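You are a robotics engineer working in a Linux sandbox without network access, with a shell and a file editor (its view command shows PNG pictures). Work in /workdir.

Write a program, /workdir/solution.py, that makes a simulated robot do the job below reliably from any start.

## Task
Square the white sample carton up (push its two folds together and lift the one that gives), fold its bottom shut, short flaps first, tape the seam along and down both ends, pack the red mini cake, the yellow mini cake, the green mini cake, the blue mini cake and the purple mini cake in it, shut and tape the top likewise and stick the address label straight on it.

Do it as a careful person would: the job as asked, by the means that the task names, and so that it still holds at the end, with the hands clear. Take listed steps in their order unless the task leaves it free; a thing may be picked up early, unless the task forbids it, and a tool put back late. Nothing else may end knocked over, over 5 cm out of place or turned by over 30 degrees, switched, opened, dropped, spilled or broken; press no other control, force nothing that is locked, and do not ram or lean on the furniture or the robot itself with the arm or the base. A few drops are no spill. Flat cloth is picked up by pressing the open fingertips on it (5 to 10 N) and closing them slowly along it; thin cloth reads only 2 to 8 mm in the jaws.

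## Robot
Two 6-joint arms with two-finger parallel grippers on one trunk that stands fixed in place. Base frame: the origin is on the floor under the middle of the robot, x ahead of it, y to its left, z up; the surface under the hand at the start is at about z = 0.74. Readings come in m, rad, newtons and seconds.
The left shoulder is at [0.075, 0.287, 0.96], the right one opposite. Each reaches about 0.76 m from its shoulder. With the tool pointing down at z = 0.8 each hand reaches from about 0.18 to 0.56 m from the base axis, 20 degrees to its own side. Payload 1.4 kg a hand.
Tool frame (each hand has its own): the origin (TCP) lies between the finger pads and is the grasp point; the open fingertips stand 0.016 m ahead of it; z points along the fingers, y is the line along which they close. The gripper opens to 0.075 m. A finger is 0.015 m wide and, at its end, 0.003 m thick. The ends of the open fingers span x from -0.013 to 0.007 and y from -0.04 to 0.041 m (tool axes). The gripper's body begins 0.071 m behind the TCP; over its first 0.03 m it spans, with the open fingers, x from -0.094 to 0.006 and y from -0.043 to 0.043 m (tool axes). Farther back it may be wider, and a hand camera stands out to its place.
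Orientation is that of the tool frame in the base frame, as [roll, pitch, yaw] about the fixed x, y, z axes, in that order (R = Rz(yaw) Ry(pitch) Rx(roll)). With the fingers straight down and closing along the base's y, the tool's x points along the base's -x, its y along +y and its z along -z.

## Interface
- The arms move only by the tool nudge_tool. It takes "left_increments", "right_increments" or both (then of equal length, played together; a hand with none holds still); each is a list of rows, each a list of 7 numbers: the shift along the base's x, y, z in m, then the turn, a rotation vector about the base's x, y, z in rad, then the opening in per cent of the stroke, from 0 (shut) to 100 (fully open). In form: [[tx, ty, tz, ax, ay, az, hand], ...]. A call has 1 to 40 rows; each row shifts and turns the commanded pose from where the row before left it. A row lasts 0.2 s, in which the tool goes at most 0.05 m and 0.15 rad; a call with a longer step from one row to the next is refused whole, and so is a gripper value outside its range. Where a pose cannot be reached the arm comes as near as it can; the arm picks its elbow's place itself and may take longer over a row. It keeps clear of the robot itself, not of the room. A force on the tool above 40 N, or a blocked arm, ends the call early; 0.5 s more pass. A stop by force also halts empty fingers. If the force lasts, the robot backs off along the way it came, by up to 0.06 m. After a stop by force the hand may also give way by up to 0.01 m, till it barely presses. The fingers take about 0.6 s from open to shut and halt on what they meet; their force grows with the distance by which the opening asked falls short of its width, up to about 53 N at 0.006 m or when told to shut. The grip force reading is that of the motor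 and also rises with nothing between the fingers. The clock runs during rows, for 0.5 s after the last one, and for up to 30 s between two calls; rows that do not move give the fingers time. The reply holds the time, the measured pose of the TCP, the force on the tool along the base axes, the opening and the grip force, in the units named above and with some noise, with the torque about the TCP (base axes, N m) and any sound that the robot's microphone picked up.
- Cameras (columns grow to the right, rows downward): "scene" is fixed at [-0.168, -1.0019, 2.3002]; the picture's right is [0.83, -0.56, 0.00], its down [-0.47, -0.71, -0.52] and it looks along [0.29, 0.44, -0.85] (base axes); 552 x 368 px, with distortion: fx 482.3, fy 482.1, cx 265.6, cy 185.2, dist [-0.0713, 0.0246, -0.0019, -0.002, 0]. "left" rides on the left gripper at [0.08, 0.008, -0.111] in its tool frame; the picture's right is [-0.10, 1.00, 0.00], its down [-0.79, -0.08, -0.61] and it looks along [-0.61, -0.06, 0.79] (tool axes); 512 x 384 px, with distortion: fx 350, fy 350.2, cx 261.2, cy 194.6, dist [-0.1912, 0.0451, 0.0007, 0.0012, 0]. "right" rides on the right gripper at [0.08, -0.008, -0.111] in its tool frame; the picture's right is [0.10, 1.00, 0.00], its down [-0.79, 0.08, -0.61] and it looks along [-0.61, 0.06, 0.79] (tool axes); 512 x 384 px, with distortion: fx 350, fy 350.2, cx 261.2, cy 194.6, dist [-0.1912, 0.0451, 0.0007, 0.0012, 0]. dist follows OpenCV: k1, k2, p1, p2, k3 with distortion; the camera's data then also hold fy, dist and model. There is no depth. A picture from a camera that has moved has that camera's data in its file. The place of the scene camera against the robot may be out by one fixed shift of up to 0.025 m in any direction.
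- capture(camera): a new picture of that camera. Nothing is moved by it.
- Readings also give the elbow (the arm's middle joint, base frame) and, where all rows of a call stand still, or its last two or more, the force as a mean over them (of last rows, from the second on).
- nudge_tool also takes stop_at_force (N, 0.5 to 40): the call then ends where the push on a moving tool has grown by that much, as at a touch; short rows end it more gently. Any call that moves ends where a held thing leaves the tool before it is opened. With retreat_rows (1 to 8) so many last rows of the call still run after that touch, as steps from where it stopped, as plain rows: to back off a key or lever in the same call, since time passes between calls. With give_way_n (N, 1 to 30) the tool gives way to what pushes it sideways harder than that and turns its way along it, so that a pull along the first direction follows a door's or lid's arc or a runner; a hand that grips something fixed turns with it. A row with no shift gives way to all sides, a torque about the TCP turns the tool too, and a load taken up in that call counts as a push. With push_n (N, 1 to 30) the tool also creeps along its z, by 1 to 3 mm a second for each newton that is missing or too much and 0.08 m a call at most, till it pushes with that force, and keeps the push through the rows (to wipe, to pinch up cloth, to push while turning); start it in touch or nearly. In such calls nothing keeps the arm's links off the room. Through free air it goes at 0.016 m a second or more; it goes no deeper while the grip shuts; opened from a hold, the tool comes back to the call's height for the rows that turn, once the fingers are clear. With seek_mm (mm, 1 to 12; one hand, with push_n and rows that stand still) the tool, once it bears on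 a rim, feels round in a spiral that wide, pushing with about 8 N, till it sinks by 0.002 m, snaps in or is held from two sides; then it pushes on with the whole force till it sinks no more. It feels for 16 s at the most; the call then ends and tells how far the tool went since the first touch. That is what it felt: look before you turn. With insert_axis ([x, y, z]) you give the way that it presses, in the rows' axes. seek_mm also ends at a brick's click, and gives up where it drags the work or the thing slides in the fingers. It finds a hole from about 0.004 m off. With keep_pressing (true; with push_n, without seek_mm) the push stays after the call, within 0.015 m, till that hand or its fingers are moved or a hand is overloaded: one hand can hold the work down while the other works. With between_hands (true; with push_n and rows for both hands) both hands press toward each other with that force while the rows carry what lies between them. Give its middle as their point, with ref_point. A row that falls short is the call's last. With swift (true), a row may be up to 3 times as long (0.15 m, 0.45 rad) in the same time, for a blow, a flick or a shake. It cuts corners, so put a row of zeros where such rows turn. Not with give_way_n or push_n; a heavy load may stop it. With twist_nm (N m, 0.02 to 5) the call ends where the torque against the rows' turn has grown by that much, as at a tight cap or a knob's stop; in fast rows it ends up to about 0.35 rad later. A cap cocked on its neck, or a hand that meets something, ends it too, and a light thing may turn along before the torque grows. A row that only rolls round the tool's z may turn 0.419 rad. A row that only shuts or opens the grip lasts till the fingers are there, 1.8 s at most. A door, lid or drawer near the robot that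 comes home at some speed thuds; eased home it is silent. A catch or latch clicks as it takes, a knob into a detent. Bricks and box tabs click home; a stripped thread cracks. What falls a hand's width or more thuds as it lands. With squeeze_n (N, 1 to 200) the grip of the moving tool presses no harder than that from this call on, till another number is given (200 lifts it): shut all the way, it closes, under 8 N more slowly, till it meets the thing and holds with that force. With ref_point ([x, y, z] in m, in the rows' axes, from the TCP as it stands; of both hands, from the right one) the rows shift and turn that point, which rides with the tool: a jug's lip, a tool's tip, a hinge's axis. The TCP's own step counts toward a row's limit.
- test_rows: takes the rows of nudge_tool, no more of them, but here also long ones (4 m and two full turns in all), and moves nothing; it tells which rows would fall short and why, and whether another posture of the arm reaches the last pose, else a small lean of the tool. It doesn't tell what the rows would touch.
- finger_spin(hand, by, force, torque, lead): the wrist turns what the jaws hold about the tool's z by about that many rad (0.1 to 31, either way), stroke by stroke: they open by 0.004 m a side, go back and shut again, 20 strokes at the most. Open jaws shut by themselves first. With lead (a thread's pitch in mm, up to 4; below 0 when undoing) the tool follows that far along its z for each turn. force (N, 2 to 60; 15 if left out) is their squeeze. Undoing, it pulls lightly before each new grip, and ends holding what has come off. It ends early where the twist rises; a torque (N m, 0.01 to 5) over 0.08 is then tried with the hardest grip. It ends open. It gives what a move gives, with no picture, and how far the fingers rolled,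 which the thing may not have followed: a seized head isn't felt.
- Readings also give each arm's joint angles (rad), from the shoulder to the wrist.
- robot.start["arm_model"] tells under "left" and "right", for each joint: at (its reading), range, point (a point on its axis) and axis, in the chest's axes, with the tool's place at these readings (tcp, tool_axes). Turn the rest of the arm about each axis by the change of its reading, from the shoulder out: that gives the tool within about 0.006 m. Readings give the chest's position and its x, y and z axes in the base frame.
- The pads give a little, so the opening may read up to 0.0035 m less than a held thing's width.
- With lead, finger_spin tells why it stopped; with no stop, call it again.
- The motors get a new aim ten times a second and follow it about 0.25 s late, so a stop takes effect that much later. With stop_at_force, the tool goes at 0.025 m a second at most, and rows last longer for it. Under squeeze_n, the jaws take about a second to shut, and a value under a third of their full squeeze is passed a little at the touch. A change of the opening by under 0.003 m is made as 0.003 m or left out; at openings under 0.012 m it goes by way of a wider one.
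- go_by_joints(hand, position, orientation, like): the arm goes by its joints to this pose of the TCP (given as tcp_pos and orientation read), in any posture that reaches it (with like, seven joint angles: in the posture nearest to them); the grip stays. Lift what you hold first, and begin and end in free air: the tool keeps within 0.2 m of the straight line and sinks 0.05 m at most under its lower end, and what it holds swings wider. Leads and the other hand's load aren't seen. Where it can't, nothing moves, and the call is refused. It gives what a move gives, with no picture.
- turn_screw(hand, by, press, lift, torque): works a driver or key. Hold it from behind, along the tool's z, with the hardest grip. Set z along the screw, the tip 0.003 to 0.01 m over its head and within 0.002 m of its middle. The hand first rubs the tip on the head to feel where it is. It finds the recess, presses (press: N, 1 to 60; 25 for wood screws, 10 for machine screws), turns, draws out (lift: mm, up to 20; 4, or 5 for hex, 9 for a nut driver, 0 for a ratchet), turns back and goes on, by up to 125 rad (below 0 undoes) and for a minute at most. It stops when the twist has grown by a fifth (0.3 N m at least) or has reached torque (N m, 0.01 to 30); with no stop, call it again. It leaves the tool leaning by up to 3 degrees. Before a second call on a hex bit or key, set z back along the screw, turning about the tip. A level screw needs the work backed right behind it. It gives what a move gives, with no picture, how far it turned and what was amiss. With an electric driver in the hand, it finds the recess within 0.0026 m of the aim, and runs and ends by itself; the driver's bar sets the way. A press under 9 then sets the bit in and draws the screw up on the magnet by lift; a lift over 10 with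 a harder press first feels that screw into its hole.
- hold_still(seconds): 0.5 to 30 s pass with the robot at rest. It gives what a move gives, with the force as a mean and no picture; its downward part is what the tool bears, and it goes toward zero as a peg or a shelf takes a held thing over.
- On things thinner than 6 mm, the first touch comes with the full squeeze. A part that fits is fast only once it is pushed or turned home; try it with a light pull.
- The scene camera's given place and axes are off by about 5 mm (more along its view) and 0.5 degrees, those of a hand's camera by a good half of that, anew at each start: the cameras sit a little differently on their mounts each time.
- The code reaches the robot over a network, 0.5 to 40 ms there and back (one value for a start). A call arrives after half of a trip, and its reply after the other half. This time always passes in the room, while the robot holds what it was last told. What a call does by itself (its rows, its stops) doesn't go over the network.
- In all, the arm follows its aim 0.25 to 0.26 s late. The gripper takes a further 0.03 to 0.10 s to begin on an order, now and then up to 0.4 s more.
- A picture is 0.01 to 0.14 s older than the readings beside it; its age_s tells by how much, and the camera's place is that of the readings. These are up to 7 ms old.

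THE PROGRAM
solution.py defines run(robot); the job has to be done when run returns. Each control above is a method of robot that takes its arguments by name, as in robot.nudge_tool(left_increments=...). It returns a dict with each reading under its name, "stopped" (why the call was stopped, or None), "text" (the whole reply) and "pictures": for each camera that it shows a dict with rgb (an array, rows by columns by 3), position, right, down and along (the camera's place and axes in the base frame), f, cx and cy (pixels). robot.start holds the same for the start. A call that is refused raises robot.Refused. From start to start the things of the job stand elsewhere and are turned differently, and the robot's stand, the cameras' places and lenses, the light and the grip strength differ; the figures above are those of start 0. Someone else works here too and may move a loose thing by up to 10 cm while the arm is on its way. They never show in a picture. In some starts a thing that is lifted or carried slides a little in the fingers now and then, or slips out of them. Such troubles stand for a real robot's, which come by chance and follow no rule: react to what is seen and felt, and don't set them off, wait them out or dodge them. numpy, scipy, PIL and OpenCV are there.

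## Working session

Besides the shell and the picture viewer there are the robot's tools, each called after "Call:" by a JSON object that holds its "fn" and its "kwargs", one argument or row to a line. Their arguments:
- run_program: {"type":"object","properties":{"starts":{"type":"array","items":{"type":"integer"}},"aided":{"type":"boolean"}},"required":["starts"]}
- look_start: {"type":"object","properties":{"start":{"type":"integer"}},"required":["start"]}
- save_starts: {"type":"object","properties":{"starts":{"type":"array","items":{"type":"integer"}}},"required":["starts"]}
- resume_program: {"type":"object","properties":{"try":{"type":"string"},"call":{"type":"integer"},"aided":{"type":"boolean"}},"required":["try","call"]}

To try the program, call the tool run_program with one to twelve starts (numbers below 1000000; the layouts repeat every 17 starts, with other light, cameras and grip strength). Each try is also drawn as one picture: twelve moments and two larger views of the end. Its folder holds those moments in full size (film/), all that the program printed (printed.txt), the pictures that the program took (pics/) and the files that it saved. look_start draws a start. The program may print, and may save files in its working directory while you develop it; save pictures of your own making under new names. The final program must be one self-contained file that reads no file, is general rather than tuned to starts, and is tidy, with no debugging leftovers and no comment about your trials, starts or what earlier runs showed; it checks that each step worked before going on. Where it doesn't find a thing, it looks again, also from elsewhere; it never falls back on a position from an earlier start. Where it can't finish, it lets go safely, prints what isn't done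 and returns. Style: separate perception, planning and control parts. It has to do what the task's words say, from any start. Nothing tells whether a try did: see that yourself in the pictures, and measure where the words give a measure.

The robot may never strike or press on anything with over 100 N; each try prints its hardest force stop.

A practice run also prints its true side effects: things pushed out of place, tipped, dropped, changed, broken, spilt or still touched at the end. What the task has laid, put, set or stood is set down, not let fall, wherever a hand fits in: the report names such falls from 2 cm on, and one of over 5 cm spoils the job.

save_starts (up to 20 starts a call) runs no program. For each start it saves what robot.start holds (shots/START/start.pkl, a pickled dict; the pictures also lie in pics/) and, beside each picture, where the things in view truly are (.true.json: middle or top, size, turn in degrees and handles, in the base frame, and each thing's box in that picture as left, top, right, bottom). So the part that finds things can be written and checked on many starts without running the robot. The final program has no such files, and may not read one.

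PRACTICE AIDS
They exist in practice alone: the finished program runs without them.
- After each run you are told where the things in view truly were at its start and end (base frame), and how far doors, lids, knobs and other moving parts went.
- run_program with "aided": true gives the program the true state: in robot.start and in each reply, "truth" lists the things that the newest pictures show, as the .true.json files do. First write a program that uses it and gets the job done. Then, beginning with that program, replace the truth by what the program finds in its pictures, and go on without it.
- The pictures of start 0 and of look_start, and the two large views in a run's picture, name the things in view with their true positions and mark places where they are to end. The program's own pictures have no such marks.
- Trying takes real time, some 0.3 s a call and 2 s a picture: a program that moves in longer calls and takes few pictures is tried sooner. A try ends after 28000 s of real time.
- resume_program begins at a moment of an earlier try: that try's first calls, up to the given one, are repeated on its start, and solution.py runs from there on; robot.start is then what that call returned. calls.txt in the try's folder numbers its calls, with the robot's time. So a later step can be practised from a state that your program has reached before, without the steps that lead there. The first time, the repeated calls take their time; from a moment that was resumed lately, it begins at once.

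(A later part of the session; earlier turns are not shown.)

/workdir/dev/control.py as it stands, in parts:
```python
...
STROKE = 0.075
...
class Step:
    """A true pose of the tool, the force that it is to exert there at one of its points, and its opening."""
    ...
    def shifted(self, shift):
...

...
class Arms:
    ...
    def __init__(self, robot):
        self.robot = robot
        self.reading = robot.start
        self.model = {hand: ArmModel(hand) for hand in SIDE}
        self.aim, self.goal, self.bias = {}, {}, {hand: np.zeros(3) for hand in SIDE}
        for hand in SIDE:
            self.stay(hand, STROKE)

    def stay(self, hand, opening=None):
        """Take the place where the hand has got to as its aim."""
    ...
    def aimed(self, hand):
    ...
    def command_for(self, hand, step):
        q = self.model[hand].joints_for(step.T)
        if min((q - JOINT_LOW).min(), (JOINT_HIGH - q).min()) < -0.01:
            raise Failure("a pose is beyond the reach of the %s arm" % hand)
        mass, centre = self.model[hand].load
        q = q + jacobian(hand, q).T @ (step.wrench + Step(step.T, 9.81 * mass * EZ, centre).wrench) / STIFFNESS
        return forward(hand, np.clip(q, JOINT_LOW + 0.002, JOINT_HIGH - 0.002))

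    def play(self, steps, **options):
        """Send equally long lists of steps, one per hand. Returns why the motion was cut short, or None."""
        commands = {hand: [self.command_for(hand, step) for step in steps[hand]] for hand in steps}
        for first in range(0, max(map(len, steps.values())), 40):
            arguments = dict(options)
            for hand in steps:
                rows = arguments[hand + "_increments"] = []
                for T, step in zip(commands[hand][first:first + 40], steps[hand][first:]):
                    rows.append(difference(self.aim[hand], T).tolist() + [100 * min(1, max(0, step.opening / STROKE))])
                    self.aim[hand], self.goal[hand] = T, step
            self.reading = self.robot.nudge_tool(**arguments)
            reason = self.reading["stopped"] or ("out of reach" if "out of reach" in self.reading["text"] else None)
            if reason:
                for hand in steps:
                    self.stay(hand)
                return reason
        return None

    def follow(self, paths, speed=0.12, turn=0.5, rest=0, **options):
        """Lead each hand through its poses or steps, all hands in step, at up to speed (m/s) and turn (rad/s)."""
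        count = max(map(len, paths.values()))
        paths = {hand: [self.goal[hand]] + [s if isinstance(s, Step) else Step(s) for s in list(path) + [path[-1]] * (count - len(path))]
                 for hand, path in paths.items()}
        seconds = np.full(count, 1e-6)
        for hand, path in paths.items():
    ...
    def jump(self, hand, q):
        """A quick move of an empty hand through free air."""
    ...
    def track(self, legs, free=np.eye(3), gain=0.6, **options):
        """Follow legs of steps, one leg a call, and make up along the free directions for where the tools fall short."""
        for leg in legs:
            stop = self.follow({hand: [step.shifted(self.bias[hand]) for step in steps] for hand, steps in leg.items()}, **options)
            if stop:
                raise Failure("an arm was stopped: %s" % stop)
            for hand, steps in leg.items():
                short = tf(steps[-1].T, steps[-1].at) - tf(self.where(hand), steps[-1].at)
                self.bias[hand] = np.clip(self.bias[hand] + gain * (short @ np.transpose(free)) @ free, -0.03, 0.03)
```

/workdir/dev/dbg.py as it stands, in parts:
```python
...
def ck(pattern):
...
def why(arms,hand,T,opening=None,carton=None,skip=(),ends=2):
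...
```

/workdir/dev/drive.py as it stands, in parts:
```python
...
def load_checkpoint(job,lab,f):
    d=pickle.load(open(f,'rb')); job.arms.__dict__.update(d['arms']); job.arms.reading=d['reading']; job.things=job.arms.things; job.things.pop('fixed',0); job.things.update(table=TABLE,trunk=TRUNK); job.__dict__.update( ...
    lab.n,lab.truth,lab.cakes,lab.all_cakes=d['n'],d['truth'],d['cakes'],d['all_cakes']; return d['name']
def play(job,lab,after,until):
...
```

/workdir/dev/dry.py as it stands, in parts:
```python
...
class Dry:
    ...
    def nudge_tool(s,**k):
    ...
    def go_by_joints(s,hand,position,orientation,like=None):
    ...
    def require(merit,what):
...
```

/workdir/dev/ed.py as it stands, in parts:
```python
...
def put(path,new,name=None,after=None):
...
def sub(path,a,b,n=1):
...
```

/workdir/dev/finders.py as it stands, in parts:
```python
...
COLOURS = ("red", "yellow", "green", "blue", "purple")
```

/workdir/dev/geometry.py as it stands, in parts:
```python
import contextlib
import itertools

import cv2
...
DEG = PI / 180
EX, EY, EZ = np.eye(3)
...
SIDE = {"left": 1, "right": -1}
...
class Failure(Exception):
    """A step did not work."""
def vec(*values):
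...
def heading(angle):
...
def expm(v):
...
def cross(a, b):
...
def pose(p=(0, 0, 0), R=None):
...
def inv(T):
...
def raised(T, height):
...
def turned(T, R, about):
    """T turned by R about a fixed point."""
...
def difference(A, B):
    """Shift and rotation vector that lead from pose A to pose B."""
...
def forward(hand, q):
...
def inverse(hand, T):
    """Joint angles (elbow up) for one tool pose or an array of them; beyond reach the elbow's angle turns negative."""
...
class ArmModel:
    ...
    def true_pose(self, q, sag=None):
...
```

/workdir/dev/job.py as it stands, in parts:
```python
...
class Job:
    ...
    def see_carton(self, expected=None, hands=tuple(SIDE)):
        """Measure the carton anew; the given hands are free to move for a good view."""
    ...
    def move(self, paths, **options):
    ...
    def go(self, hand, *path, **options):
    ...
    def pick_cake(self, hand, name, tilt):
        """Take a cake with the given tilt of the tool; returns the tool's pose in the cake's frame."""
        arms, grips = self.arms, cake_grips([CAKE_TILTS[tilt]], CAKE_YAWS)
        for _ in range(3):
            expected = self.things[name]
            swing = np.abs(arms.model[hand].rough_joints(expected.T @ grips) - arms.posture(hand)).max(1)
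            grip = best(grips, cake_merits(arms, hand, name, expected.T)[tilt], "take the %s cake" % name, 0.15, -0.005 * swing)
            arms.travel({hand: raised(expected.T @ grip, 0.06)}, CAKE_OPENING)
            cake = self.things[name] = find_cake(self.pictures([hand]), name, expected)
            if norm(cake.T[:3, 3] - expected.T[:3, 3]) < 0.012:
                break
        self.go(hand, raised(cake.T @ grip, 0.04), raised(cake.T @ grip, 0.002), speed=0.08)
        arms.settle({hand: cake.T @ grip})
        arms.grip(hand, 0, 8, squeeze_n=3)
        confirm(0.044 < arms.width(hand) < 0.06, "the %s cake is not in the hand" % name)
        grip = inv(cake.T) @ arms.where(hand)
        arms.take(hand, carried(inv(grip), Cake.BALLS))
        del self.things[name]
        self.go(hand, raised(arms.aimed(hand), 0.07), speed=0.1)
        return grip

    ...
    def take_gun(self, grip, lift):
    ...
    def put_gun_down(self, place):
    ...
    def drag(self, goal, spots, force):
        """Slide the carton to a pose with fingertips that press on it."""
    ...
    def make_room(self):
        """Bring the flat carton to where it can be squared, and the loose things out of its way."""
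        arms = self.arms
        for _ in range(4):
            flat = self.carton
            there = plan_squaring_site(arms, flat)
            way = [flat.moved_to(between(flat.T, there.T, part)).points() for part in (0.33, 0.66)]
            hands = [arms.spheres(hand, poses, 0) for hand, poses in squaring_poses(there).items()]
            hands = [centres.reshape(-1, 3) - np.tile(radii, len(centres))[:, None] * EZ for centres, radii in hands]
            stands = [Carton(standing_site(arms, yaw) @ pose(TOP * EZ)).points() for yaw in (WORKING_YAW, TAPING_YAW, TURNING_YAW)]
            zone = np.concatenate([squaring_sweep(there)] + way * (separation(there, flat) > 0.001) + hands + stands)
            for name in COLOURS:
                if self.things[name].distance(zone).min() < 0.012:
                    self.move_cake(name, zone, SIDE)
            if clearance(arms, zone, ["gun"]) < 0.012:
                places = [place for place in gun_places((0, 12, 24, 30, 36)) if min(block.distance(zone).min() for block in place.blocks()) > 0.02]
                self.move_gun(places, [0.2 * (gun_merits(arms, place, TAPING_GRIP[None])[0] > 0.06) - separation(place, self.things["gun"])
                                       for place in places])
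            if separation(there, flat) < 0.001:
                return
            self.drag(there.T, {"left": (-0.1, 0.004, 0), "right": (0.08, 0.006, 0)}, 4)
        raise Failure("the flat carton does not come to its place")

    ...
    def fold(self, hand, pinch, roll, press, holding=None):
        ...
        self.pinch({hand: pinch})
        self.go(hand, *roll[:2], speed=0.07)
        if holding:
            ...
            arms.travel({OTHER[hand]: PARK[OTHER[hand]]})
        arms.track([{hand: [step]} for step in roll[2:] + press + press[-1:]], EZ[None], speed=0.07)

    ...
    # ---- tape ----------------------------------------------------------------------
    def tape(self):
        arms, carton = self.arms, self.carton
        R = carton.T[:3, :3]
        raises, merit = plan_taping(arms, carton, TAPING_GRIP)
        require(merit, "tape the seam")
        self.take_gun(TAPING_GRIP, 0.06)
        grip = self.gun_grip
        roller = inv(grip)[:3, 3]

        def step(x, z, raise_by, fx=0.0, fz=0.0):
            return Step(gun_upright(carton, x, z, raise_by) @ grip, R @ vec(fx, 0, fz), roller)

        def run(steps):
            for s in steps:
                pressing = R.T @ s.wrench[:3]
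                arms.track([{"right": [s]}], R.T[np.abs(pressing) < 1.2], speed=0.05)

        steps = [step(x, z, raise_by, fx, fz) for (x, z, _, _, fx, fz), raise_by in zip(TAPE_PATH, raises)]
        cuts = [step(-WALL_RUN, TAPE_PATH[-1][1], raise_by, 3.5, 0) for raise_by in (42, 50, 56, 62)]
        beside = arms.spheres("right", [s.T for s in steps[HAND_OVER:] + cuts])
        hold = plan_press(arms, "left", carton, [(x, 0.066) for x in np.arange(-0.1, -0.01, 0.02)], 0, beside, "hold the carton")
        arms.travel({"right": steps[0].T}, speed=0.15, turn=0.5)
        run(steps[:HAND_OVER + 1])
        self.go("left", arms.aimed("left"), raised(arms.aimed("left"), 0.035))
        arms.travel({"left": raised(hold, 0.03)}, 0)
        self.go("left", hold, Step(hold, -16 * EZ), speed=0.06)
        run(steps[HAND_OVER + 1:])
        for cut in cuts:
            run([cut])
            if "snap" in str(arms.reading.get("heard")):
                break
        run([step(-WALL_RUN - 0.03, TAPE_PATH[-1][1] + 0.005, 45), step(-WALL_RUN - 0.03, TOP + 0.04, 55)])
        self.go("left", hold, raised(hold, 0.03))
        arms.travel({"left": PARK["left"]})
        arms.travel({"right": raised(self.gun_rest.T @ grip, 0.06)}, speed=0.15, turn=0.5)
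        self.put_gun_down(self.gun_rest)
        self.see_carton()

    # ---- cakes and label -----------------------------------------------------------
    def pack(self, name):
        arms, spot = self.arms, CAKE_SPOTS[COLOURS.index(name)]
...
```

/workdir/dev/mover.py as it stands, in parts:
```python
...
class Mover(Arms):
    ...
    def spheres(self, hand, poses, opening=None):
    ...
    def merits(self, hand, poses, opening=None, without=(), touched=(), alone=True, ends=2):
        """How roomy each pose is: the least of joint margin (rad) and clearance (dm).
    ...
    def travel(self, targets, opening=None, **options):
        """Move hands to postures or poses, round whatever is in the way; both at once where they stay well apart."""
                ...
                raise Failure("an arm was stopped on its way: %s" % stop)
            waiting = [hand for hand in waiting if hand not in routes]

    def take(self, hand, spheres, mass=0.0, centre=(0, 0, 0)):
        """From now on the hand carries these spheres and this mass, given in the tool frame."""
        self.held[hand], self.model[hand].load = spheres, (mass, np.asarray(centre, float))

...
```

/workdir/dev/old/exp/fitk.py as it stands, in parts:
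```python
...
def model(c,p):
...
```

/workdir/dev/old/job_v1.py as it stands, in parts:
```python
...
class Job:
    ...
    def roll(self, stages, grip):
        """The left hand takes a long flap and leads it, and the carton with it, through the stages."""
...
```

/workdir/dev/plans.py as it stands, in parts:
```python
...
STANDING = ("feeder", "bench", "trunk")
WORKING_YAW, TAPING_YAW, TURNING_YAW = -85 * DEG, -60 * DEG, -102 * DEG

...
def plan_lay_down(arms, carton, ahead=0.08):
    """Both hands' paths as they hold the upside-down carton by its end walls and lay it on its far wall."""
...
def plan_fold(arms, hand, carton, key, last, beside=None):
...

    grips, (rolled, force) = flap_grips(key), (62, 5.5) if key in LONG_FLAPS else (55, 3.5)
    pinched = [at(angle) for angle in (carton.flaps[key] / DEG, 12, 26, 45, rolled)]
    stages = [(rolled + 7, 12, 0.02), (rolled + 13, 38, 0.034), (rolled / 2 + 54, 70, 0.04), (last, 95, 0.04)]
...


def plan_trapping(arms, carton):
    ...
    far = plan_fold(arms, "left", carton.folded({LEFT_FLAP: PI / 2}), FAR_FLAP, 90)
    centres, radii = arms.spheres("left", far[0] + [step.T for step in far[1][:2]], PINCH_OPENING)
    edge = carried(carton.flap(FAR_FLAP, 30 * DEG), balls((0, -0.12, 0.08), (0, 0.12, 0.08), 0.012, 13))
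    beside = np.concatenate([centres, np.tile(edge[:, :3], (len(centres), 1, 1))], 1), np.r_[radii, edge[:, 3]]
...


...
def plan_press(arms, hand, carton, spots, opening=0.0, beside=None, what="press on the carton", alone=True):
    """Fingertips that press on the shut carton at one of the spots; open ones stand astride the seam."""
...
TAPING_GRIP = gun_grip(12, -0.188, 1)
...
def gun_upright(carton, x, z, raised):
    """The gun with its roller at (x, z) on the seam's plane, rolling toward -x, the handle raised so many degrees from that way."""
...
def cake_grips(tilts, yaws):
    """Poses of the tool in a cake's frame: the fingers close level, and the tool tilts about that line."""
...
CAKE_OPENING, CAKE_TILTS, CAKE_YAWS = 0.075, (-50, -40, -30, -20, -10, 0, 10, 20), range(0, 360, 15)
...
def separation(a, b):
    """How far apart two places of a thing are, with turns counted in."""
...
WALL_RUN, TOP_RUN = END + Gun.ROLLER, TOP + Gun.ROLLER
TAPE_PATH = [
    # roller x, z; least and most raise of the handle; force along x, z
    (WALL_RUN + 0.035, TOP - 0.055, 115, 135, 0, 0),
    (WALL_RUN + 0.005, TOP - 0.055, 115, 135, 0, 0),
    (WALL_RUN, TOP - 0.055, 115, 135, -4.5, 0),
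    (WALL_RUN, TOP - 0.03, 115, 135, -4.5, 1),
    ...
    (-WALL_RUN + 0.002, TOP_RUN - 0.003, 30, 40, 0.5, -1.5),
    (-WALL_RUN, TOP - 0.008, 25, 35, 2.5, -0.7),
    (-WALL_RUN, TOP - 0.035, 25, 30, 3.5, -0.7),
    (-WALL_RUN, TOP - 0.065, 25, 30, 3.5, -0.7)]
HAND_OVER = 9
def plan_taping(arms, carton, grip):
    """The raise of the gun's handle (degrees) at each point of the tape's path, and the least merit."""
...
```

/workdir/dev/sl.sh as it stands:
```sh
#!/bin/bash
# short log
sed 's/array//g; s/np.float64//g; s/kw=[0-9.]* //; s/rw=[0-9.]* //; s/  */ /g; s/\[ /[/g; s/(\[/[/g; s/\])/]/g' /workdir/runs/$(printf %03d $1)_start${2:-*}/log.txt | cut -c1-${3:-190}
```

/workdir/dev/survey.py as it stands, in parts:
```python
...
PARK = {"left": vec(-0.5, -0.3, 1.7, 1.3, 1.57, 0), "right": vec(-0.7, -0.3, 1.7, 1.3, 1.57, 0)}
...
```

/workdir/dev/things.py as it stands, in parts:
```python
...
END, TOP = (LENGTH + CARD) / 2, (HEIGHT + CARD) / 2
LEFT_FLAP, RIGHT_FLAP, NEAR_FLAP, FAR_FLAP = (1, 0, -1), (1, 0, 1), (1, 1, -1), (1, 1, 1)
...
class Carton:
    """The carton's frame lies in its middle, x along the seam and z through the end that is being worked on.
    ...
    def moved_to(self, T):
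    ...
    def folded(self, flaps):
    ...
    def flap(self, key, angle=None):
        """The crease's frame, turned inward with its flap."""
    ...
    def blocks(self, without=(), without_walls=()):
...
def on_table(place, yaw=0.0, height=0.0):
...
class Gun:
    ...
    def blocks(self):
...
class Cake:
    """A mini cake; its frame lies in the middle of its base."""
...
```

```bash
cd /workdir/dev && head -12 geometry.py && cat > /tmp/e.py <<'E'
from ed import *
sub('geometry.py','import contextlib\n','import contextlib\nimport re\n')
put('control.py','''    def play(self, steps, **options):
        """Send equally long lists of steps, one per hand. Returns why the motion was cut short, or None."""
        commands = {hand: [self.command_for(hand, step) for step in steps[hand]] for hand in steps}
        for first in range(0, max(map(len, steps.values())), 40):
            arguments = dict(options)
            for hand in steps:
                rows = arguments[hand + "_increments"] = []
                for T, step in zip(commands[hand][first:first + 40], steps[hand][first:]):
                    rows.append(difference(self.aim[hand], T).tolist() + [100 * min(1, max(0, step.opening / STROKE))])
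                    self.aim[hand], self.goal[hand] = T, step
            self.reading = self.robot.nudge_tool(**arguments)
            short = re.search(r"out of reach[^\\n]*?row (\\d+)[^\\n]*", self.reading["text"])
            if self.reading["stopped"] or short:
                self.adrift.update(steps)
                for hand in steps:
                    if self.reading["stopped"]:
                        self.stay(hand)
                    else:
                        self.aim[hand], self.goal[hand] = (sent[hand][first + int(short[1]) - 1] for sent in (commands, steps))
                return self.reading["stopped"] or short[0]
        return None
''')
sub('control.py','''        self.aim, self.goal, self.bias = {}, {}, {hand: np.zeros(3) for hand in SIDE}
''','''        self.aim, self.goal, self.bias = {}, {}, {hand: np.zeros(3) for hand in SIDE}
        self.adrift = set()
''')
put('control.py','''    def jump(self, hand, q, goal=None):
        """A quick move through free air to joint readings. After it the commanded pose is known for sure."""
        T = forward(hand, q)
        self.reading = self.robot.go_by_joints(hand=hand, position=T[:3, 3].tolist(), like=np.insert(q, 2, 0).tolist(),
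                                               orientation=Rotation.from_matrix(T[:3, :3]).as_euler("xyz").tolist())
        self.aim[hand], self.goal[hand] = T, goal or Step(self.model[hand].true_pose(q), opening=self.goal[hand].opening)
        if self.reading["stopped"]:
            self.stay(hand)
        else:
            self.adrift.discard(hand)
        return self.reading["stopped"]

    def heard(self, sound):
        return sound in str(self.reading.get("heard"))
''')
sub('control.py','''        for leg in legs:
            stop =''','''        for leg in legs:
            for hand in leg:
                self.bias[hand] = self.bias[hand] @ np.transpose(free) @ free
            stop =''')
sub('mover.py','''            waiting = [hand for hand in waiting if hand not in routes]
''','''            waiting = [hand for hand in waiting if hand not in routes]
        for hand in self.adrift & set(targets):
            with contextlib.suppress(self.robot.Refused):
                self.jump(hand, inverse(hand, self.aim[hand]), self.goal[hand])
''')
sub('plans.py','far[1][:2]','far[1][:3]'); sub('plans.py','carton.flap(FAR_FLAP, 30 * DEG)','carton.flap(FAR_FLAP, 48 * DEG)')
sub('plans.py','(carton.flaps[key] / DEG, 12, 26, 45, rolled)','(carton.flaps[key] / DEG, carton.flaps[key] / DEG / 2 + 12, 24, 45, rolled)')
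sub('job.py','*roll[:2]','*roll[:3]'); sub('job.py','roll[2:] +','roll[3:] +')
sub('plans.py','''    (-WALL_RUN, TOP - 0.008, 25, 35, 2.5, -0.7),
    (-WALL_RUN, TOP - 0.035, 25, 30, 3.5, -0.7),
    (-WALL_RUN, TOP - 0.065, 25, 30, 3.5, -0.7)]''','''    (-WALL_RUN, TOP - 0.01, 25, 35, 2.5, -0.7),
    (-WALL_RUN, TOP - 0.028, 25, 30, 4, -0.7),
    (-WALL_RUN, TOP - 0.047, 25, 30, 4, -0.7),
    (-WALL_RUN, TOP - 0.066, 25, 30, 4, -0.7)]''')
put('job.py','''    def tape(self):
        arms, carton = self.arms, self.carton
        R = carton.T[:3, :3]
        raises, merit = plan_taping(arms, carton, TAPING_GRIP)
        require(merit, "tape the seam")
        self.take_gun(TAPING_GRIP, 0.06)
        grip = self.gun_grip
        roller = inv(grip)[:3, 3]

        def step(x, z, raise_by, fx=0.0, fz=0.0):
            return Step(gun_upright(carton, x, z, raise_by) @ grip, R @ vec(fx, 0, fz), roller)

        def run(steps):
            for s in steps:
                pressing = R.T @ s.wrench[:3]
                arms.track([{"right": [s]}], R.T[np.abs(pressing) < 1.2], speed=0.05)

        steps = [step(x, z, raise_by, fx, fz) for (x, z, _, _, fx, fz), raise_by in zip(TAPE_PATH, raises)]
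        cuts = [step(-WALL_RUN, TAPE_PATH[-1][1], raise_by, 4, 0) for raise_by in (42, 50, 56, 62)]
        off = step(-WALL_RUN - 0.025, TAPE_PATH[-1][1], 42)
        beside = arms.spheres("right", [s.T for s in steps[HAND_OVER:] + cuts + [off]])
        hold = plan_press(arms, "left", carton, [(-0.097, 0.046), (-0.08, 0.054), (-0.055, 0.066)], 0, beside, "hold the carton")
        arms.travel({"right": steps[0].T}, speed=0.15, turn=0.5)
        run(steps[:HAND_OVER + 1])
        self.go("left", arms.aimed("left"), raised(arms.aimed("left"), 0.035))
        arms.travel({"left": raised(hold, 0.03)}, 0)
        self.go("left", hold, Step(hold, -16 * EZ), speed=0.06)
        run(steps[HAND_OVER + 1:-3])
        self.go("left", Step(hold, -17 * EZ - 2 * R[:, 0]))
        run(steps[-3:])
        for cut in cuts:
            run([cut])
            if arms.heard("snap"):
                break
        self.move({"right": [off], "left": [Step(hold, -12 * EZ)]}, speed=0.05)
        self.go("left", hold, raised(hold, 0.03))
        arms.travel({"left": PARK["left"]})
        arms.travel({"right": raised(self.gun_rest.T @ grip, 0.06)}, speed=0.15, turn=0.5)
        self.put_gun_down(self.gun_rest)
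        self.see_carton()
''')
sub('plans.py','-102 * DEG','-97 * DEG')
sub('drive.py',"job.things.pop('fixed',0);","job.arms.__dict__.setdefault('adrift',set());")
E
./py /tmp/e.py; grep -n "Refused" rec.py lab.py; LOW=.9 python dry.py /workdir/runs/054_start3/ck_281_b_long.pkl t_spread 2>&1 | sed 's/; look [0-9.]*//g' | tail -30; ./go.sh '054_start3/ck_281*' t_spread
```

```text
import contextlib
import itertools

import cv2
import numpy as np
from scipy.optimize import least_squares
from scipy.sparse import coo_matrix
from scipy.sparse.csgraph import connected_components
from scipy.spatial.transform import Rotation

# =====================================================================================
# Geometry and arm kinematics
rec.py:5:        s.r=robot; s.start=robot.start; s.Refused=robot.Refused; s.n=0
b_tape      88s cpu 0.8 tape the seam 0.24; take the tape gun 0.11; hold the carton 0.16
lay         34s cpu 1.1 drag the carton 0.25; lay the carton down 0.27
stand2      19s cpu 0.7 stand the carton up 0.41
t_spread    25s cpu 0.7 spread the long flaps 0.10
total 165 s
def run(robot): drive.run(robot,'/workdir/runs/054_start3/ck_281_b_long.pkl','t_spread')
```

Call:
{"fn": "resume_program", "kwargs": {
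  "try": "054_start3",
  "call": 281,
  "aided": true
}}

```text
start 3: the program ran to its end; ended at 558 s after 69 calls; force stops 0; side effects: so carton right is still touched; so carton left is still touched; picture: runs/056_start3/film.png
truly, at the start (base frame, m): white sample carton middle [0.372, -0.214, 0.742], turned -88.0 degrees; mini cake middle [0.294, 0.19, 0.76], turned 18.0 degrees; white sample carton inside top [0.327, -0.216, 0.828], turned -88.0 degrees; mini cake middle [0.327, 0.031, 0.76], turned -106.0 degrees; mini cake middle [0.42, -0.016, 0.76], turned -171.0 degrees; mini cake middle [0.541, -0.087, 0.76], turned 9.0 degrees; mini cake middle [0.376, 0.221, 0.76], turned -108.0 degrees; address label middle [0.537, 0.071, 0.815], turned -88.0 degrees; white sample carton left bottom flap middle [0.28, -0.183, 0.749], turned to 0.0 degrees (shut 90.0, open 0.0); white sample carton left wall middle [0.37, -0.179, 0.749], turned to 2.0 degrees (shut 90.0, open 0.0); white sample carton front bottom flap middle [0.278, -0.218, 0.742], turned to 0.0 degrees (shut 90.0, open 0.0); white sample carton left top flap middle [0.46, -0.175, 0.749], turned to 0.0 degrees (shut 90.0, open 0.0); white sample carton front top flap middle [0.465, -0.21, 0.742], turned to 0.0 degrees (shut 90.0, open 0.0); white sample carton back bottom flap middle [0.285, -0.388, 0.752], turned to 0.0 degrees (shut 90.0, open 0.0); white sample carton back wall middle [0.379, -0.384, 0.752], turned to 178.0 degrees (shut 90.0, open 0.0); white sample carton right bottom flap middle [0.29, -0.423, 0.745], turned to -0.0 degrees (shut 90.0, open 0.0)
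truly, at the end (base frame, m): white sample carton middle [0.368, -0.242, 0.908], turned -83.0 degrees; mini cake middle [0.294, 0.19, 0.76], turned 18.0 degrees; mini cake middle [0.376, 0.221, 0.76], turned -108.0 degrees; white sample carton left wall middle [0.439, -0.114, 0.891], turned to 87.9 degrees (shut 90.0, open 0.0); white sample carton right wall middle [0.468, -0.356, 0.891], turned to 87.9 degrees (shut 90.0, open 0.0); white sample carton left top flap middle [0.422, -0.117, 0.803], turned to 0.8 degrees (shut 90.0, open 0.0); white sample carton left bottom flap middle [0.451, -0.156, 0.937], turned to 90.0 degrees (shut 90.0, open 0.0); white sample carton right bottom flap middle [0.473, -0.312, 0.935], turned to 92.6 degrees (shut 90.0, open 0.0); white sample carton right top flap middle [0.45, -0.358, 0.803], turned to 0.0 degrees (shut 90.0, open 0.0); white sample carton front bottom flap middle [0.42, -0.236, 0.949], turned to 90.2 degrees (shut 90.0, open 0.0); white sample carton front top flap middle [0.35, -0.244, 0.816], turned to 0.2 degrees (shut 90.0, open 0.0); white sample carton back bottom flap middle [0.506, -0.232, 0.932], turned to 90.3 degrees (shut 90.0, open 0.0); white sample carton back wall middle [0.538, -0.228, 0.874], turned to 92.1 degrees (shut 90.0, open 0.0); red tape gun middle [0.454, -0.685, 0.769], turned 12.0 degrees
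truly, parts that move: white sample carton left bottom flap turns from 90 (shut) to 0 (open) degrees: 0 at the start, 0 to 100.4 on the way, 90 at the end; white sample carton left wall turns from 90 (shut) to 0 (open) degrees: 2 at the start, 2 to 90 on the way, 87.9 at the end; white sample carton front bottom flap turns from 90 (shut) to 0 (open) degrees: 0 at the start, -27.7 to 90.3 on the way, 90.2 at the end; white sample carton left top flap turns from 90 (shut) to 0 (open) degrees: 0 at the start, 0 to 0.8 on the way, 0.8 at the end; white sample carton front top flap turns from 90 (shut) to 0 (open) degrees: 0 at the start, -0.9 to 2.1 on the way, 0.2 at the end; white sample carton back bottom flap turns from 90 (shut) to 0 (open) degrees: 0 at the start, -28.3 to 90.3 on the way, 90.3 at the end; white sample carton back wall turns from 90 (shut) to 0 (open) degrees: 178 at the start, 90 to 178 on the way, 92.1 at the end; white sample carton right bottom flap turns from 90 (shut) to 0 (open) degrees: -0 at the start, -0 to 99.6 on the way, 92.6 at the end
FAILED 347 a pose is beyond the reach of the right arm
```

```bash
cd /workdir/dev && ./sl.sh 56 3 200 | grep -v "^ \|HEARD\|heard" | tail -9; ./py gtrace.py 56_3 292 318;  python trace.py 56_3 330 347 | sed 's/z\[-\?0\. -\?0\. 1\.\]//; s/ shear.*x^/ /'; ls ../runs/056_start3/pics | grep png | tail -9 | tr '\n' ' '; python mont.py 56_3 'pics/*' 3 .8 -9
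```

```text
GUN 284 [-0.003 -0.002 0. 0. 0. 0. ]
SEE 331 at [0.438 -0.244 0.876] yaw -61.3 z[0. -0. 1.] shear 2.1 LRNF 90 93 90 90 / 1 0 0 2 off [-1. -1. -0. 0. 0. 0.] fit 0.0011
CK 331 b_tape t=534
SEE 342 at [0.424 -0.241 0.876] yaw -84.6 z[0. -0. 1.] shear 2.1 LRNF 90 93 90 90 / 1 0 1 2 off [-6. -1. 0. 0. 0. 12.] fit 0.0015
Traceback (most recent call last):
geometry.Failure: a pose is beyond the reach of the right arm

CK 347 b_tape t=558
END at [0.452 -0.233 0.891] yaw -83.8 z[0.2 0.01 0.98] shear -2.1 LRNF 90 93 90 90 / 1 0 0 2
292 roller 171 -1 -46 e 114 lean 0 F 6 1 -1 true-est 0 -4 1 
293 roller 171 -1 -47 e 114 lean 0 F 2 0 -3 true-est 0 -4 1 
294 roller 141 -2 -63 e 115 lean 0 F 6 2 -3 true-est 0 -5 1 
295 roller 133 -2 -58 e 116 lean 0 F 9 2 -4 true-est 2 -6 0 
296 roller 133 -1 -32 e 116 lean 0 F 3 -1 -7 true-est 2 -6 0 rip
297 roller 133 0 -3 e 111 lean 0 F 3 -1 -8 true-est 1 -4 -1 rip
298 roller 108 0 21 e 109 lean 0 F 5 3 -3 true-est 0 -3 -1 
299 roller 105 -3 12 e 103 lean 1 F 5 3 -1 true-est 0 -3 1 
300 roller 101 -3 11 e 98 lean 0 F 5 0 6 true-est 0 -3 1 rip
301 roller 81 2 10 e 91 lean 0 F 2 0 5 true-est 1 -2 3 rip
302 roller 38 -1 8 e 85 lean 0 F 3 2 7 true-est 2 -1 5 rip
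306 roller -16 0 7 e 80 lean 1 F 3 1 7 true-est 2 0 5 rip, rip
307 roller -69 1 7 e 71 lean 0 F 1 0 6 true-est 3 0 5 rip, rip
308 roller -102 1 9 e 61 lean 0 F 2 -2 1 true-est 2 0 4 rip
309 roller -121 3 10 e 51 lean 0 F 1 0 1 true-est 1 0 3 rip
310 roller -130 2 7 e 41 lean 0 F -1 0 -2 true-est 1 0 2 
311 roller -131 3 3 e 34 lean 0 F -4 1 2 true-est -1 -1 1 
313 roller -134 1 -35 e 30 lean 0 F -3 1 -4 true-est -1 -1 1 rip
314 roller -135 1 -49 e 30 lean 0 F -3 1 -1 true-est 0 0 2 rip
315 roller -135 1 -67 e 30 lean 0 F -3 2 -2 true-est 0 0 1 
316 roller -133 -1 -68 e 41 lean 0 F -9 2 -7 true-est -1 -1 1 
317 roller -134 1 -65 e 49 lean 0 F -6 0 -6 true-est -2 0 1 snap
318 roller -159 -2 -68 e 42 lean 0 F 2 -3 -4 true-est 1 0 1 
332 l*[406 -180 974] w0 r*[472 -305 972] w0 [0.438 -0.244 0.876] yaw -61.3  -0
333 l*[406 -182 927] w0 r*[470 -306 927] w0 [0.438 -0.244 0.876] yaw -61.3  -0
334 l*[410 -175 926] w0 r*[461 -308 926] w0 [0.434 -0.244 0.876] yaw -64.1  -0
335 l*[425 -169 925] w0 r*[439 -311 926] w0 [0.428 -0.242 0.876] yaw -75.5  -0
336 l*[437 -170 927] w0 r*[422 -309 926] w0 [0.423 -0.241 0.876] yaw -84.6  -0
337 l*[437 -170 971] w0 r*[423 -308 962] w0 [0.424 -0.241 0.876] yaw -84.6  0
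338 l*[313 -85 1059] w75 r*[307 -245 1032] w75 [0.424 -0.241 0.876] yaw -84.6  0
339 l[313 -85 1058] w75 r[307 -245 1032] w75 [0.424 -0.241 0.876] yaw -84.6  0
343 l*[347 -89 852] w0 r*[377 -406 851] w0 [0.424 -0.241 0.876] yaw -84.5  -0
344 l*[349 -114 853] w0 r*[370 -379 844] w0 [0.424 -0.241 0.876] yaw -84.5  -0
345 l*[347 -116 849] w0 r*[371 -378 847] w0 [0.424 -0.241 0.876] yaw -84.5  -0
346 l*[343 -124 852] w0 r*[370 -369 849] w0 [0.425 -0.24 0.876] yaw -84.8  -0
347 l*[365 -121 881] w0 r*[390 -366 892] w0 [0.453 -0.235 0.891] yaw -83.2 z[0.19 0.02 0.98] -0
380_scene.png 381_left.png 382_right.png 391_scene.png 392_left.png 393_right.png 399_scene.png 400_left.png 401_right.png 9
```

View /workdir/tmp/m.png

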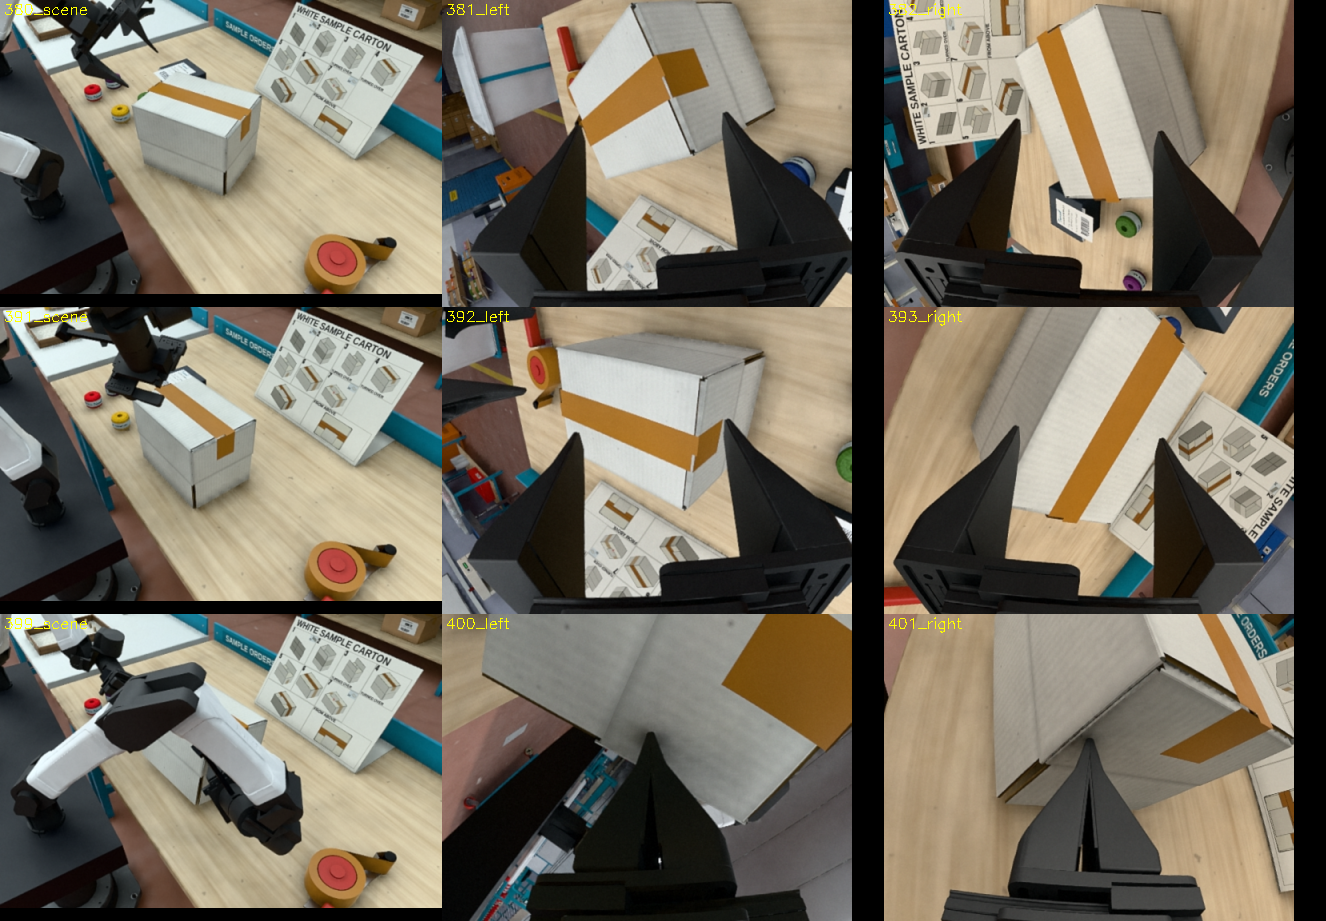

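```bash
cd /workdir/dev && cat > /tmp/e.py <<'E'
from ed import *
sub('plans.py','-97 * DEG','-102 * DEG')
sub('control.py','.min()) < -0.01:','.min()) < -0.12:')
sub('job.py','''        for _ in range(3):
            if separation(self.carton, self.carton.moved_to(goal)) > 0.03:
                self.drag(goal, {"left": (-0.07, 0.0, TOP + 0.002), "right": (0.07, 0.0, TOP + 0.002)}, 3)
        paths, merit, lying_down = plan_lay_down(arms, self.carton)
''','''        for _ in range(4):
            paths, merit, lying_down = plan_lay_down(arms, self.carton)
            if merit > 0.2 or separation(self.carton, self.carton.moved_to(goal)) < 0.015:
                break
            self.drag(goal, {"left": (-0.092, 0.0, TOP + 0.002), "right": (0.092, 0.0, TOP + 0.002)}, 4)
        else:
            raise Failure("the carton does not turn")
''')
E
./py /tmp/e.py; cat > /tmp/t.py <<'E'
from dbg import *
j=ck('056_start3/ck_331*'); a=j.arms
for k in COLOURS: del a.things[k]
c=Carton(on_table((.43,-.24),-60*DEG,TOP)); c=c.folded({k:PI/2 for k in c.flaps if k[0]<0}).folded({k:-28*DEG for k in LONG_FLAPS}); a.things['carton']=c
walls=c.blocks([key for key in c.flaps if key[0] == -1]); leans=(0,-8,8,-15,15); grips=cake_grips(CAKE_TILTS,CAKE_YAWS)
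for hand in SIDE:
  for spot in ((-0.083, 0.042), (-0.083, -0.042), (-0.035, 0), (0.013, 0.042), (0.013, -0.042)):
    base = c.T @ pose((*spot, CARD / 2 - SHORT_HEIGHT / 2))
    poses = np.array([[base @ turned(shifted(grip, Cake.RADIUS * abs(np.sin(lean * DEG)) * EZ), expm(cross(grip[:3, 1], EZ) * lean * DEG), (0, 0, 0.02)) for lean in leans] for grip in grips])
    inward=c.T[:3,:3]@vec(-.3*spot[0],-spot[1],0)
    M=np.min([a.merits(hand,pose(s)@poses,.066,('carton',),walls,ends=0) for s in (.004*EZ,.05*EZ,.11*EZ+inward)],0).reshape(len(CAKE_TILTS),-1,5)
    print(hand,spot,'lean0',M[:,:,0].max(1).round(2),'any',M.max((1,2)).round(2)); k=M[:,:,0].ravel().argmax(); print('    ',why(a,hand,poses[k,0],.066,skip=[key for key in c.flaps if key[0] == -1],ends=0))
    a.things[str(spot)]=Cake(base)
  for k in list(a.things):
    if k[0]=='(': del a.things[k]
E
./py /tmp/t.py | tr -s ' '
```

```text
left (-0.083, 0.042) lean0 [-0.35 -0.47 -0.44 -0.52 -0.79 -0.54 -0.4 -0.38] any [-0.3 -0.35 -0.4 -0.41 -0.44 -0.34 -0.18 -0.2 ]
 [ 0.425 -0.159 0.766] (-90, 40, 0) J3 0.59 carton3/b21 -20 table0/b0 25
left (-0.083, -0.042) lean0 [-0.35 -0.47 -0.44 -0.52 -0.79 -0.54 -0.41 -0.17] any [-0.3 -0.35 -0.4 -0.41 -0.44 -0.34 -0.2 -0.17]
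 [ 0.351 -0.194 0.761] (-105, 70, 180) J6 -0.17 carton3/b21 -19 (-0.083, 0.042)0/b4 10
left (-0.035, 0) lean0 [-0.44 -0.21 -0.47 -0.74 -1.09 -0.73 -0.53 -0.4 ] any [-0.37 -0.19 -0.37 -0.5 -0.56 -0.49 -0.36 -0.1 ]
 [ 0.421 -0.215 0.764] (-30, 50, 0) J3 0.29 carton3/b23 -16 (-0.083, 0.042)0/b3 -2
left (0.013, 0.042) lean0 [-0.22 -0.42 -0.65 -1.03 -1.4 -1. -0.7 -0.52] any [-0.1 -0.35 -0.52 -0.7 -0.8 -0.69 -0.51 -0.37]
 [ 0.483 -0.236 0.766] (-30, 40, 0) J3 0.17 carton2/b28 -10 (-0.083, -0.042)0/b28 -10
left (0.013, -0.042) lean0 [-0.25 -0.42 -0.65 -1.03 -1.4 -1.01 -0.7 -0.52] any [-0.16 -0.35 -0.52 -0.7 -0.8 -0.69 -0.51 -0.37]
 [ 0.406 -0.283 0.766] (-60, 40, 0) J3 0.30 carton2/b28 -15 (-0.083, -0.042)0/b28 -1
right (-0.083, 0.042) lean0 [ 0.09 -0.02 -0.06 -0.19 -0.09 -0.07 -0.11 -0.19] any [ 0.16 0.12 -0.05 0.07 0.04 0.05 0.05 0.09]
 [ 0.425 -0.135 0.766] (90, 40, 0) J5 0.69 carton4/b8 2 table0/b0 25
right (-0.083, -0.042) lean0 [-0.07 -0.18 -0.05 -0.19 -0.09 -0.02 -0.03 -0.11] any [-0.04 0.02 0.01 0.03 0.03 0.01 -0.01 0.09]
 [ 0.352 -0.189 0.76 ] (0, 90, 30) J4 0.91 carton3/b26 -4 (-0.083, 0.042)0/b5 13
right (-0.035, 0) lean0 [-0.04 -0.03 0.02 0.1 0.09 0. 0.16 -0.08] any [-0.04 0.01 0.03 0.1 0.09 0.06 0.16 -0.04]
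 [ 0.411 -0.207 0.76 ] (120, 80, -180) J4 0.75 carton3/b28 8 (-0.083, 0.042)0/b1 16
right (0.013, 0.042) lean0 [-0.06 0.12 -0.02 0.08 -0.09 -0. -0.05 -0.03] any [-0.06 0.14 0.22 0.21 0.15 0.16 0. 0.03]
 [ 0.483 -0.233 0.764] (-15, 50, 0) J3 0.89 carton4/b9 4 (-0.083, -0.042)0/b28 8
right (0.013, -0.042) lean0 [-0.15 -0.15 -0.02 0.01 -0.03 0.04 0.16 0.09] any [-0.12 -0.08 0.07 0.06 0.06 0.17 0.17 0.09]
 [ 0.399 -0.275 0.76 ] (-105, 80, 180) J4 0.77 carton5/b29 10 (0.013, 0.042)0/b4 14
```

```bash
cd /workdir/dev && cat > /tmp/t.py <<'E'
from dbg import *
j=ck('056_start3/ck_331*'); a=j.arms
for k in COLOURS: del a.things[k]
grips=cake_grips(CAKE_TILTS,CAKE_YAWS)
leans=np.array([pose((0,0,.02+Cake.RADIUS*np.sin(l*DEG)*.8),expm(heading(d)*l*DEG))@pose((0,0,-.02)) for l,n in((0,1),(8,6),(15,8)) for d in np.arange(n)*2*PI/n])
for yaw in (-60,-85):
  c=Carton(on_table((.43,-.24),yaw*DEG,TOP)); c=c.folded({k:PI/2 for k in c.flaps if k[0]<0}).folded({k:-28*DEG for k in LONG_FLAPS}); a.things['carton']=c
  walls=c.blocks([key for key in c.flaps if key[0] == -1])
  for x0,x1,y in ((-.06,-.06,.04),(-.08,-.08,.04),(-.06,-.06,-.04),(-.08,-.08,-.04),(.005,-.035,.04),(-.015,-.035,.04),(.005,-.01,-.04),(.005,-.035,-.04),(.028,.02,.04),(.028,.02,-.04),(.028,.02,0)):
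    M=np.min([a.merits('right',c.T@pose((x,yy,z+CARD/2-SHORT_HEIGHT/2))@leans[None]@grips[:,None],.066,('carton',),walls,ends=0) for x,yy,z in ((x1,y,.004),(x0,y,.006),(x0,y,.05),(x1,y,.04),(.7*x0,0,.11))],0).reshape(len(CAKE_TILTS),-1,15)
    print(yaw,x0,x1,y,'8',M[:,:,:7].max((1,2)).round(2),'15',M.max((1,2)).round(2))
E
./py /tmp/t.py | tr -s ' '
```

```text
-60 -0.06 -0.06 0.04 8 [0.24 0.2 0.16 0.08 0.11 0.01 0.13 0.2 ] 15 [0.24 0.22 0.23 0.15 0.11 0.12 0.27 0.2 ]
-60 -0.08 -0.08 0.04 8 [ 0.2 0.16 0.02 -0.05 -0.01 0.03 0. 0.14] 15 [0.22 0.21 0.2 0.07 0.02 0.03 0.13 0.26]
-60 -0.06 -0.06 -0.04 8 [-0.08 -0.07 0.02 0.02 -0. 0.15 0.17 0.16] 15 [-0.04 0.03 0.06 0.06 0.07 0.15 0.17 0.16]
-60 -0.08 -0.08 -0.04 8 [-0.06 -0.03 0.01 -0.05 0. 0.01 0.11 0.11] 15 [-0.02 0.05 0.01 0.01 0.01 0.01 0.13 0.13]
-60 0.005 -0.035 0.04 8 [-0.02 0.09 0.15 0.09 0.11 0.08 0.09 0. ] 15 [0.09 0.23 0.22 0.26 0.17 0.09 0.09 0.11]
-60 -0.015 -0.035 0.04 8 [0.24 0.26 0.25 0.09 0.11 0.12 0.16 0.15] 15 [0.25 0.26 0.25 0.26 0.17 0.15 0.16 0.17]
-60 0.005 -0.01 -0.04 8 [-0.11 -0.07 -0.01 -0.01 0.12 0.22 0.23 0.07] 15 [-0.11 -0.02 0.01 0.09 0.26 0.22 0.23 0.23]
-60 0.005 -0.035 -0.04 8 [-0.19 -0.07 -0.01 -0.01 0.07 0.16 0.13 0. ] 15 [-0.11 -0.02 -0.01 0.06 0.15 0.16 0.16 0.15]
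-60 0.028 0.02 0.04 8 [0.19 0.2 0.15 0.09 0.12 0.15 0.05 0.01] 15 [0.21 0.22 0.23 0.24 0.2 0.22 0.17 0.07]
-60 0.028 0.02 -0.04 8 [0.04 0.05 0.06 0.04 0.12 0.26 0.24 0.24] 15 [0.04 0.08 0.13 0.19 0.29 0.26 0.24 0.24]
-60 0.028 0.02 0 8 [-0.07 0.09 0.29 0.26 0.28 0.25 0.24 0.25] 15 [0.14 0.27 0.3 0.27 0.28 0.3 0.25 0.25]
-85 -0.06 -0.06 0.04 8 [0.24 0.2 0.16 0.08 0.11 0.01 0.05 0.16] 15 [0.24 0.22 0.23 0.15 0.11 0.03 0.18 0.2 ]
-85 -0.08 -0.08 0.04 8 [ 0.2 0.16 0.02 -0.06 -0.06 0. -0.02 0.08] 15 [ 0.2 0.21 0.2 0.07 0.02 0. -0.02 0.2 ]
-85 -0.06 -0.06 -0.04 8 [ 0.05 0.04 0.09 0.02 -0. 0.15 0.17 0.23] 15 [0.09 0.11 0.11 0.08 0.07 0.15 0.17 0.23]
-85 -0.08 -0.08 -0.04 8 [ 0.08 0.04 0.01 -0.05 0. 0.01 0.11 0.14] 15 [0.13 0.14 0.07 0.06 0.01 0.01 0.13 0.14]
-85 0.005 -0.035 0.04 8 [-0.02 0.09 0.15 0.09 0.11 0.01 0.07 -0.02] 15 [0.09 0.23 0.22 0.26 0.17 0.06 0.15 0.13]
-85 -0.015 -0.035 0.04 8 [0.24 0.26 0.25 0.09 0.11 0.01 0.14 0.09] 15 [0.25 0.26 0.25 0.26 0.17 0.15 0.21 0.14]
-85 0.005 -0.01 -0.04 8 [-0.13 -0.07 -0.01 -0.01 0.12 0.21 0.23 0.09] 15 [-0.11 -0.02 -0.01 0.09 0.26 0.21 0.23 0.23]
-85 0.005 -0.035 -0.04 8 [-0.13 -0.07 -0.01 -0.01 0.07 0.18 0.2 0.09] 15 [-0.1 -0.02 -0.01 0.06 0.18 0.18 0.2 0.15]
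-85 0.028 0.02 0.04 8 [0.19 0.2 0.15 0.09 0.11 0.1 0.14 0.14] 15 [0.21 0.22 0.23 0.24 0.2 0.16 0.21 0.21]
-85 0.028 0.02 -0.04 8 [-0.1 -0.04 -0.01 0.03 0.12 0.26 0.23 0.2 ] 15 [-0.04 0. 0.08 0.15 0.28 0.26 0.23 0.23]
-85 0.028 0.02 0 8 [-0.07 0.05 0.27 0.26 0.28 0.26 0.24 0.24] 15 [0.04 0.24 0.3 0.27 0.28 0.3 0.25 0.25]
```

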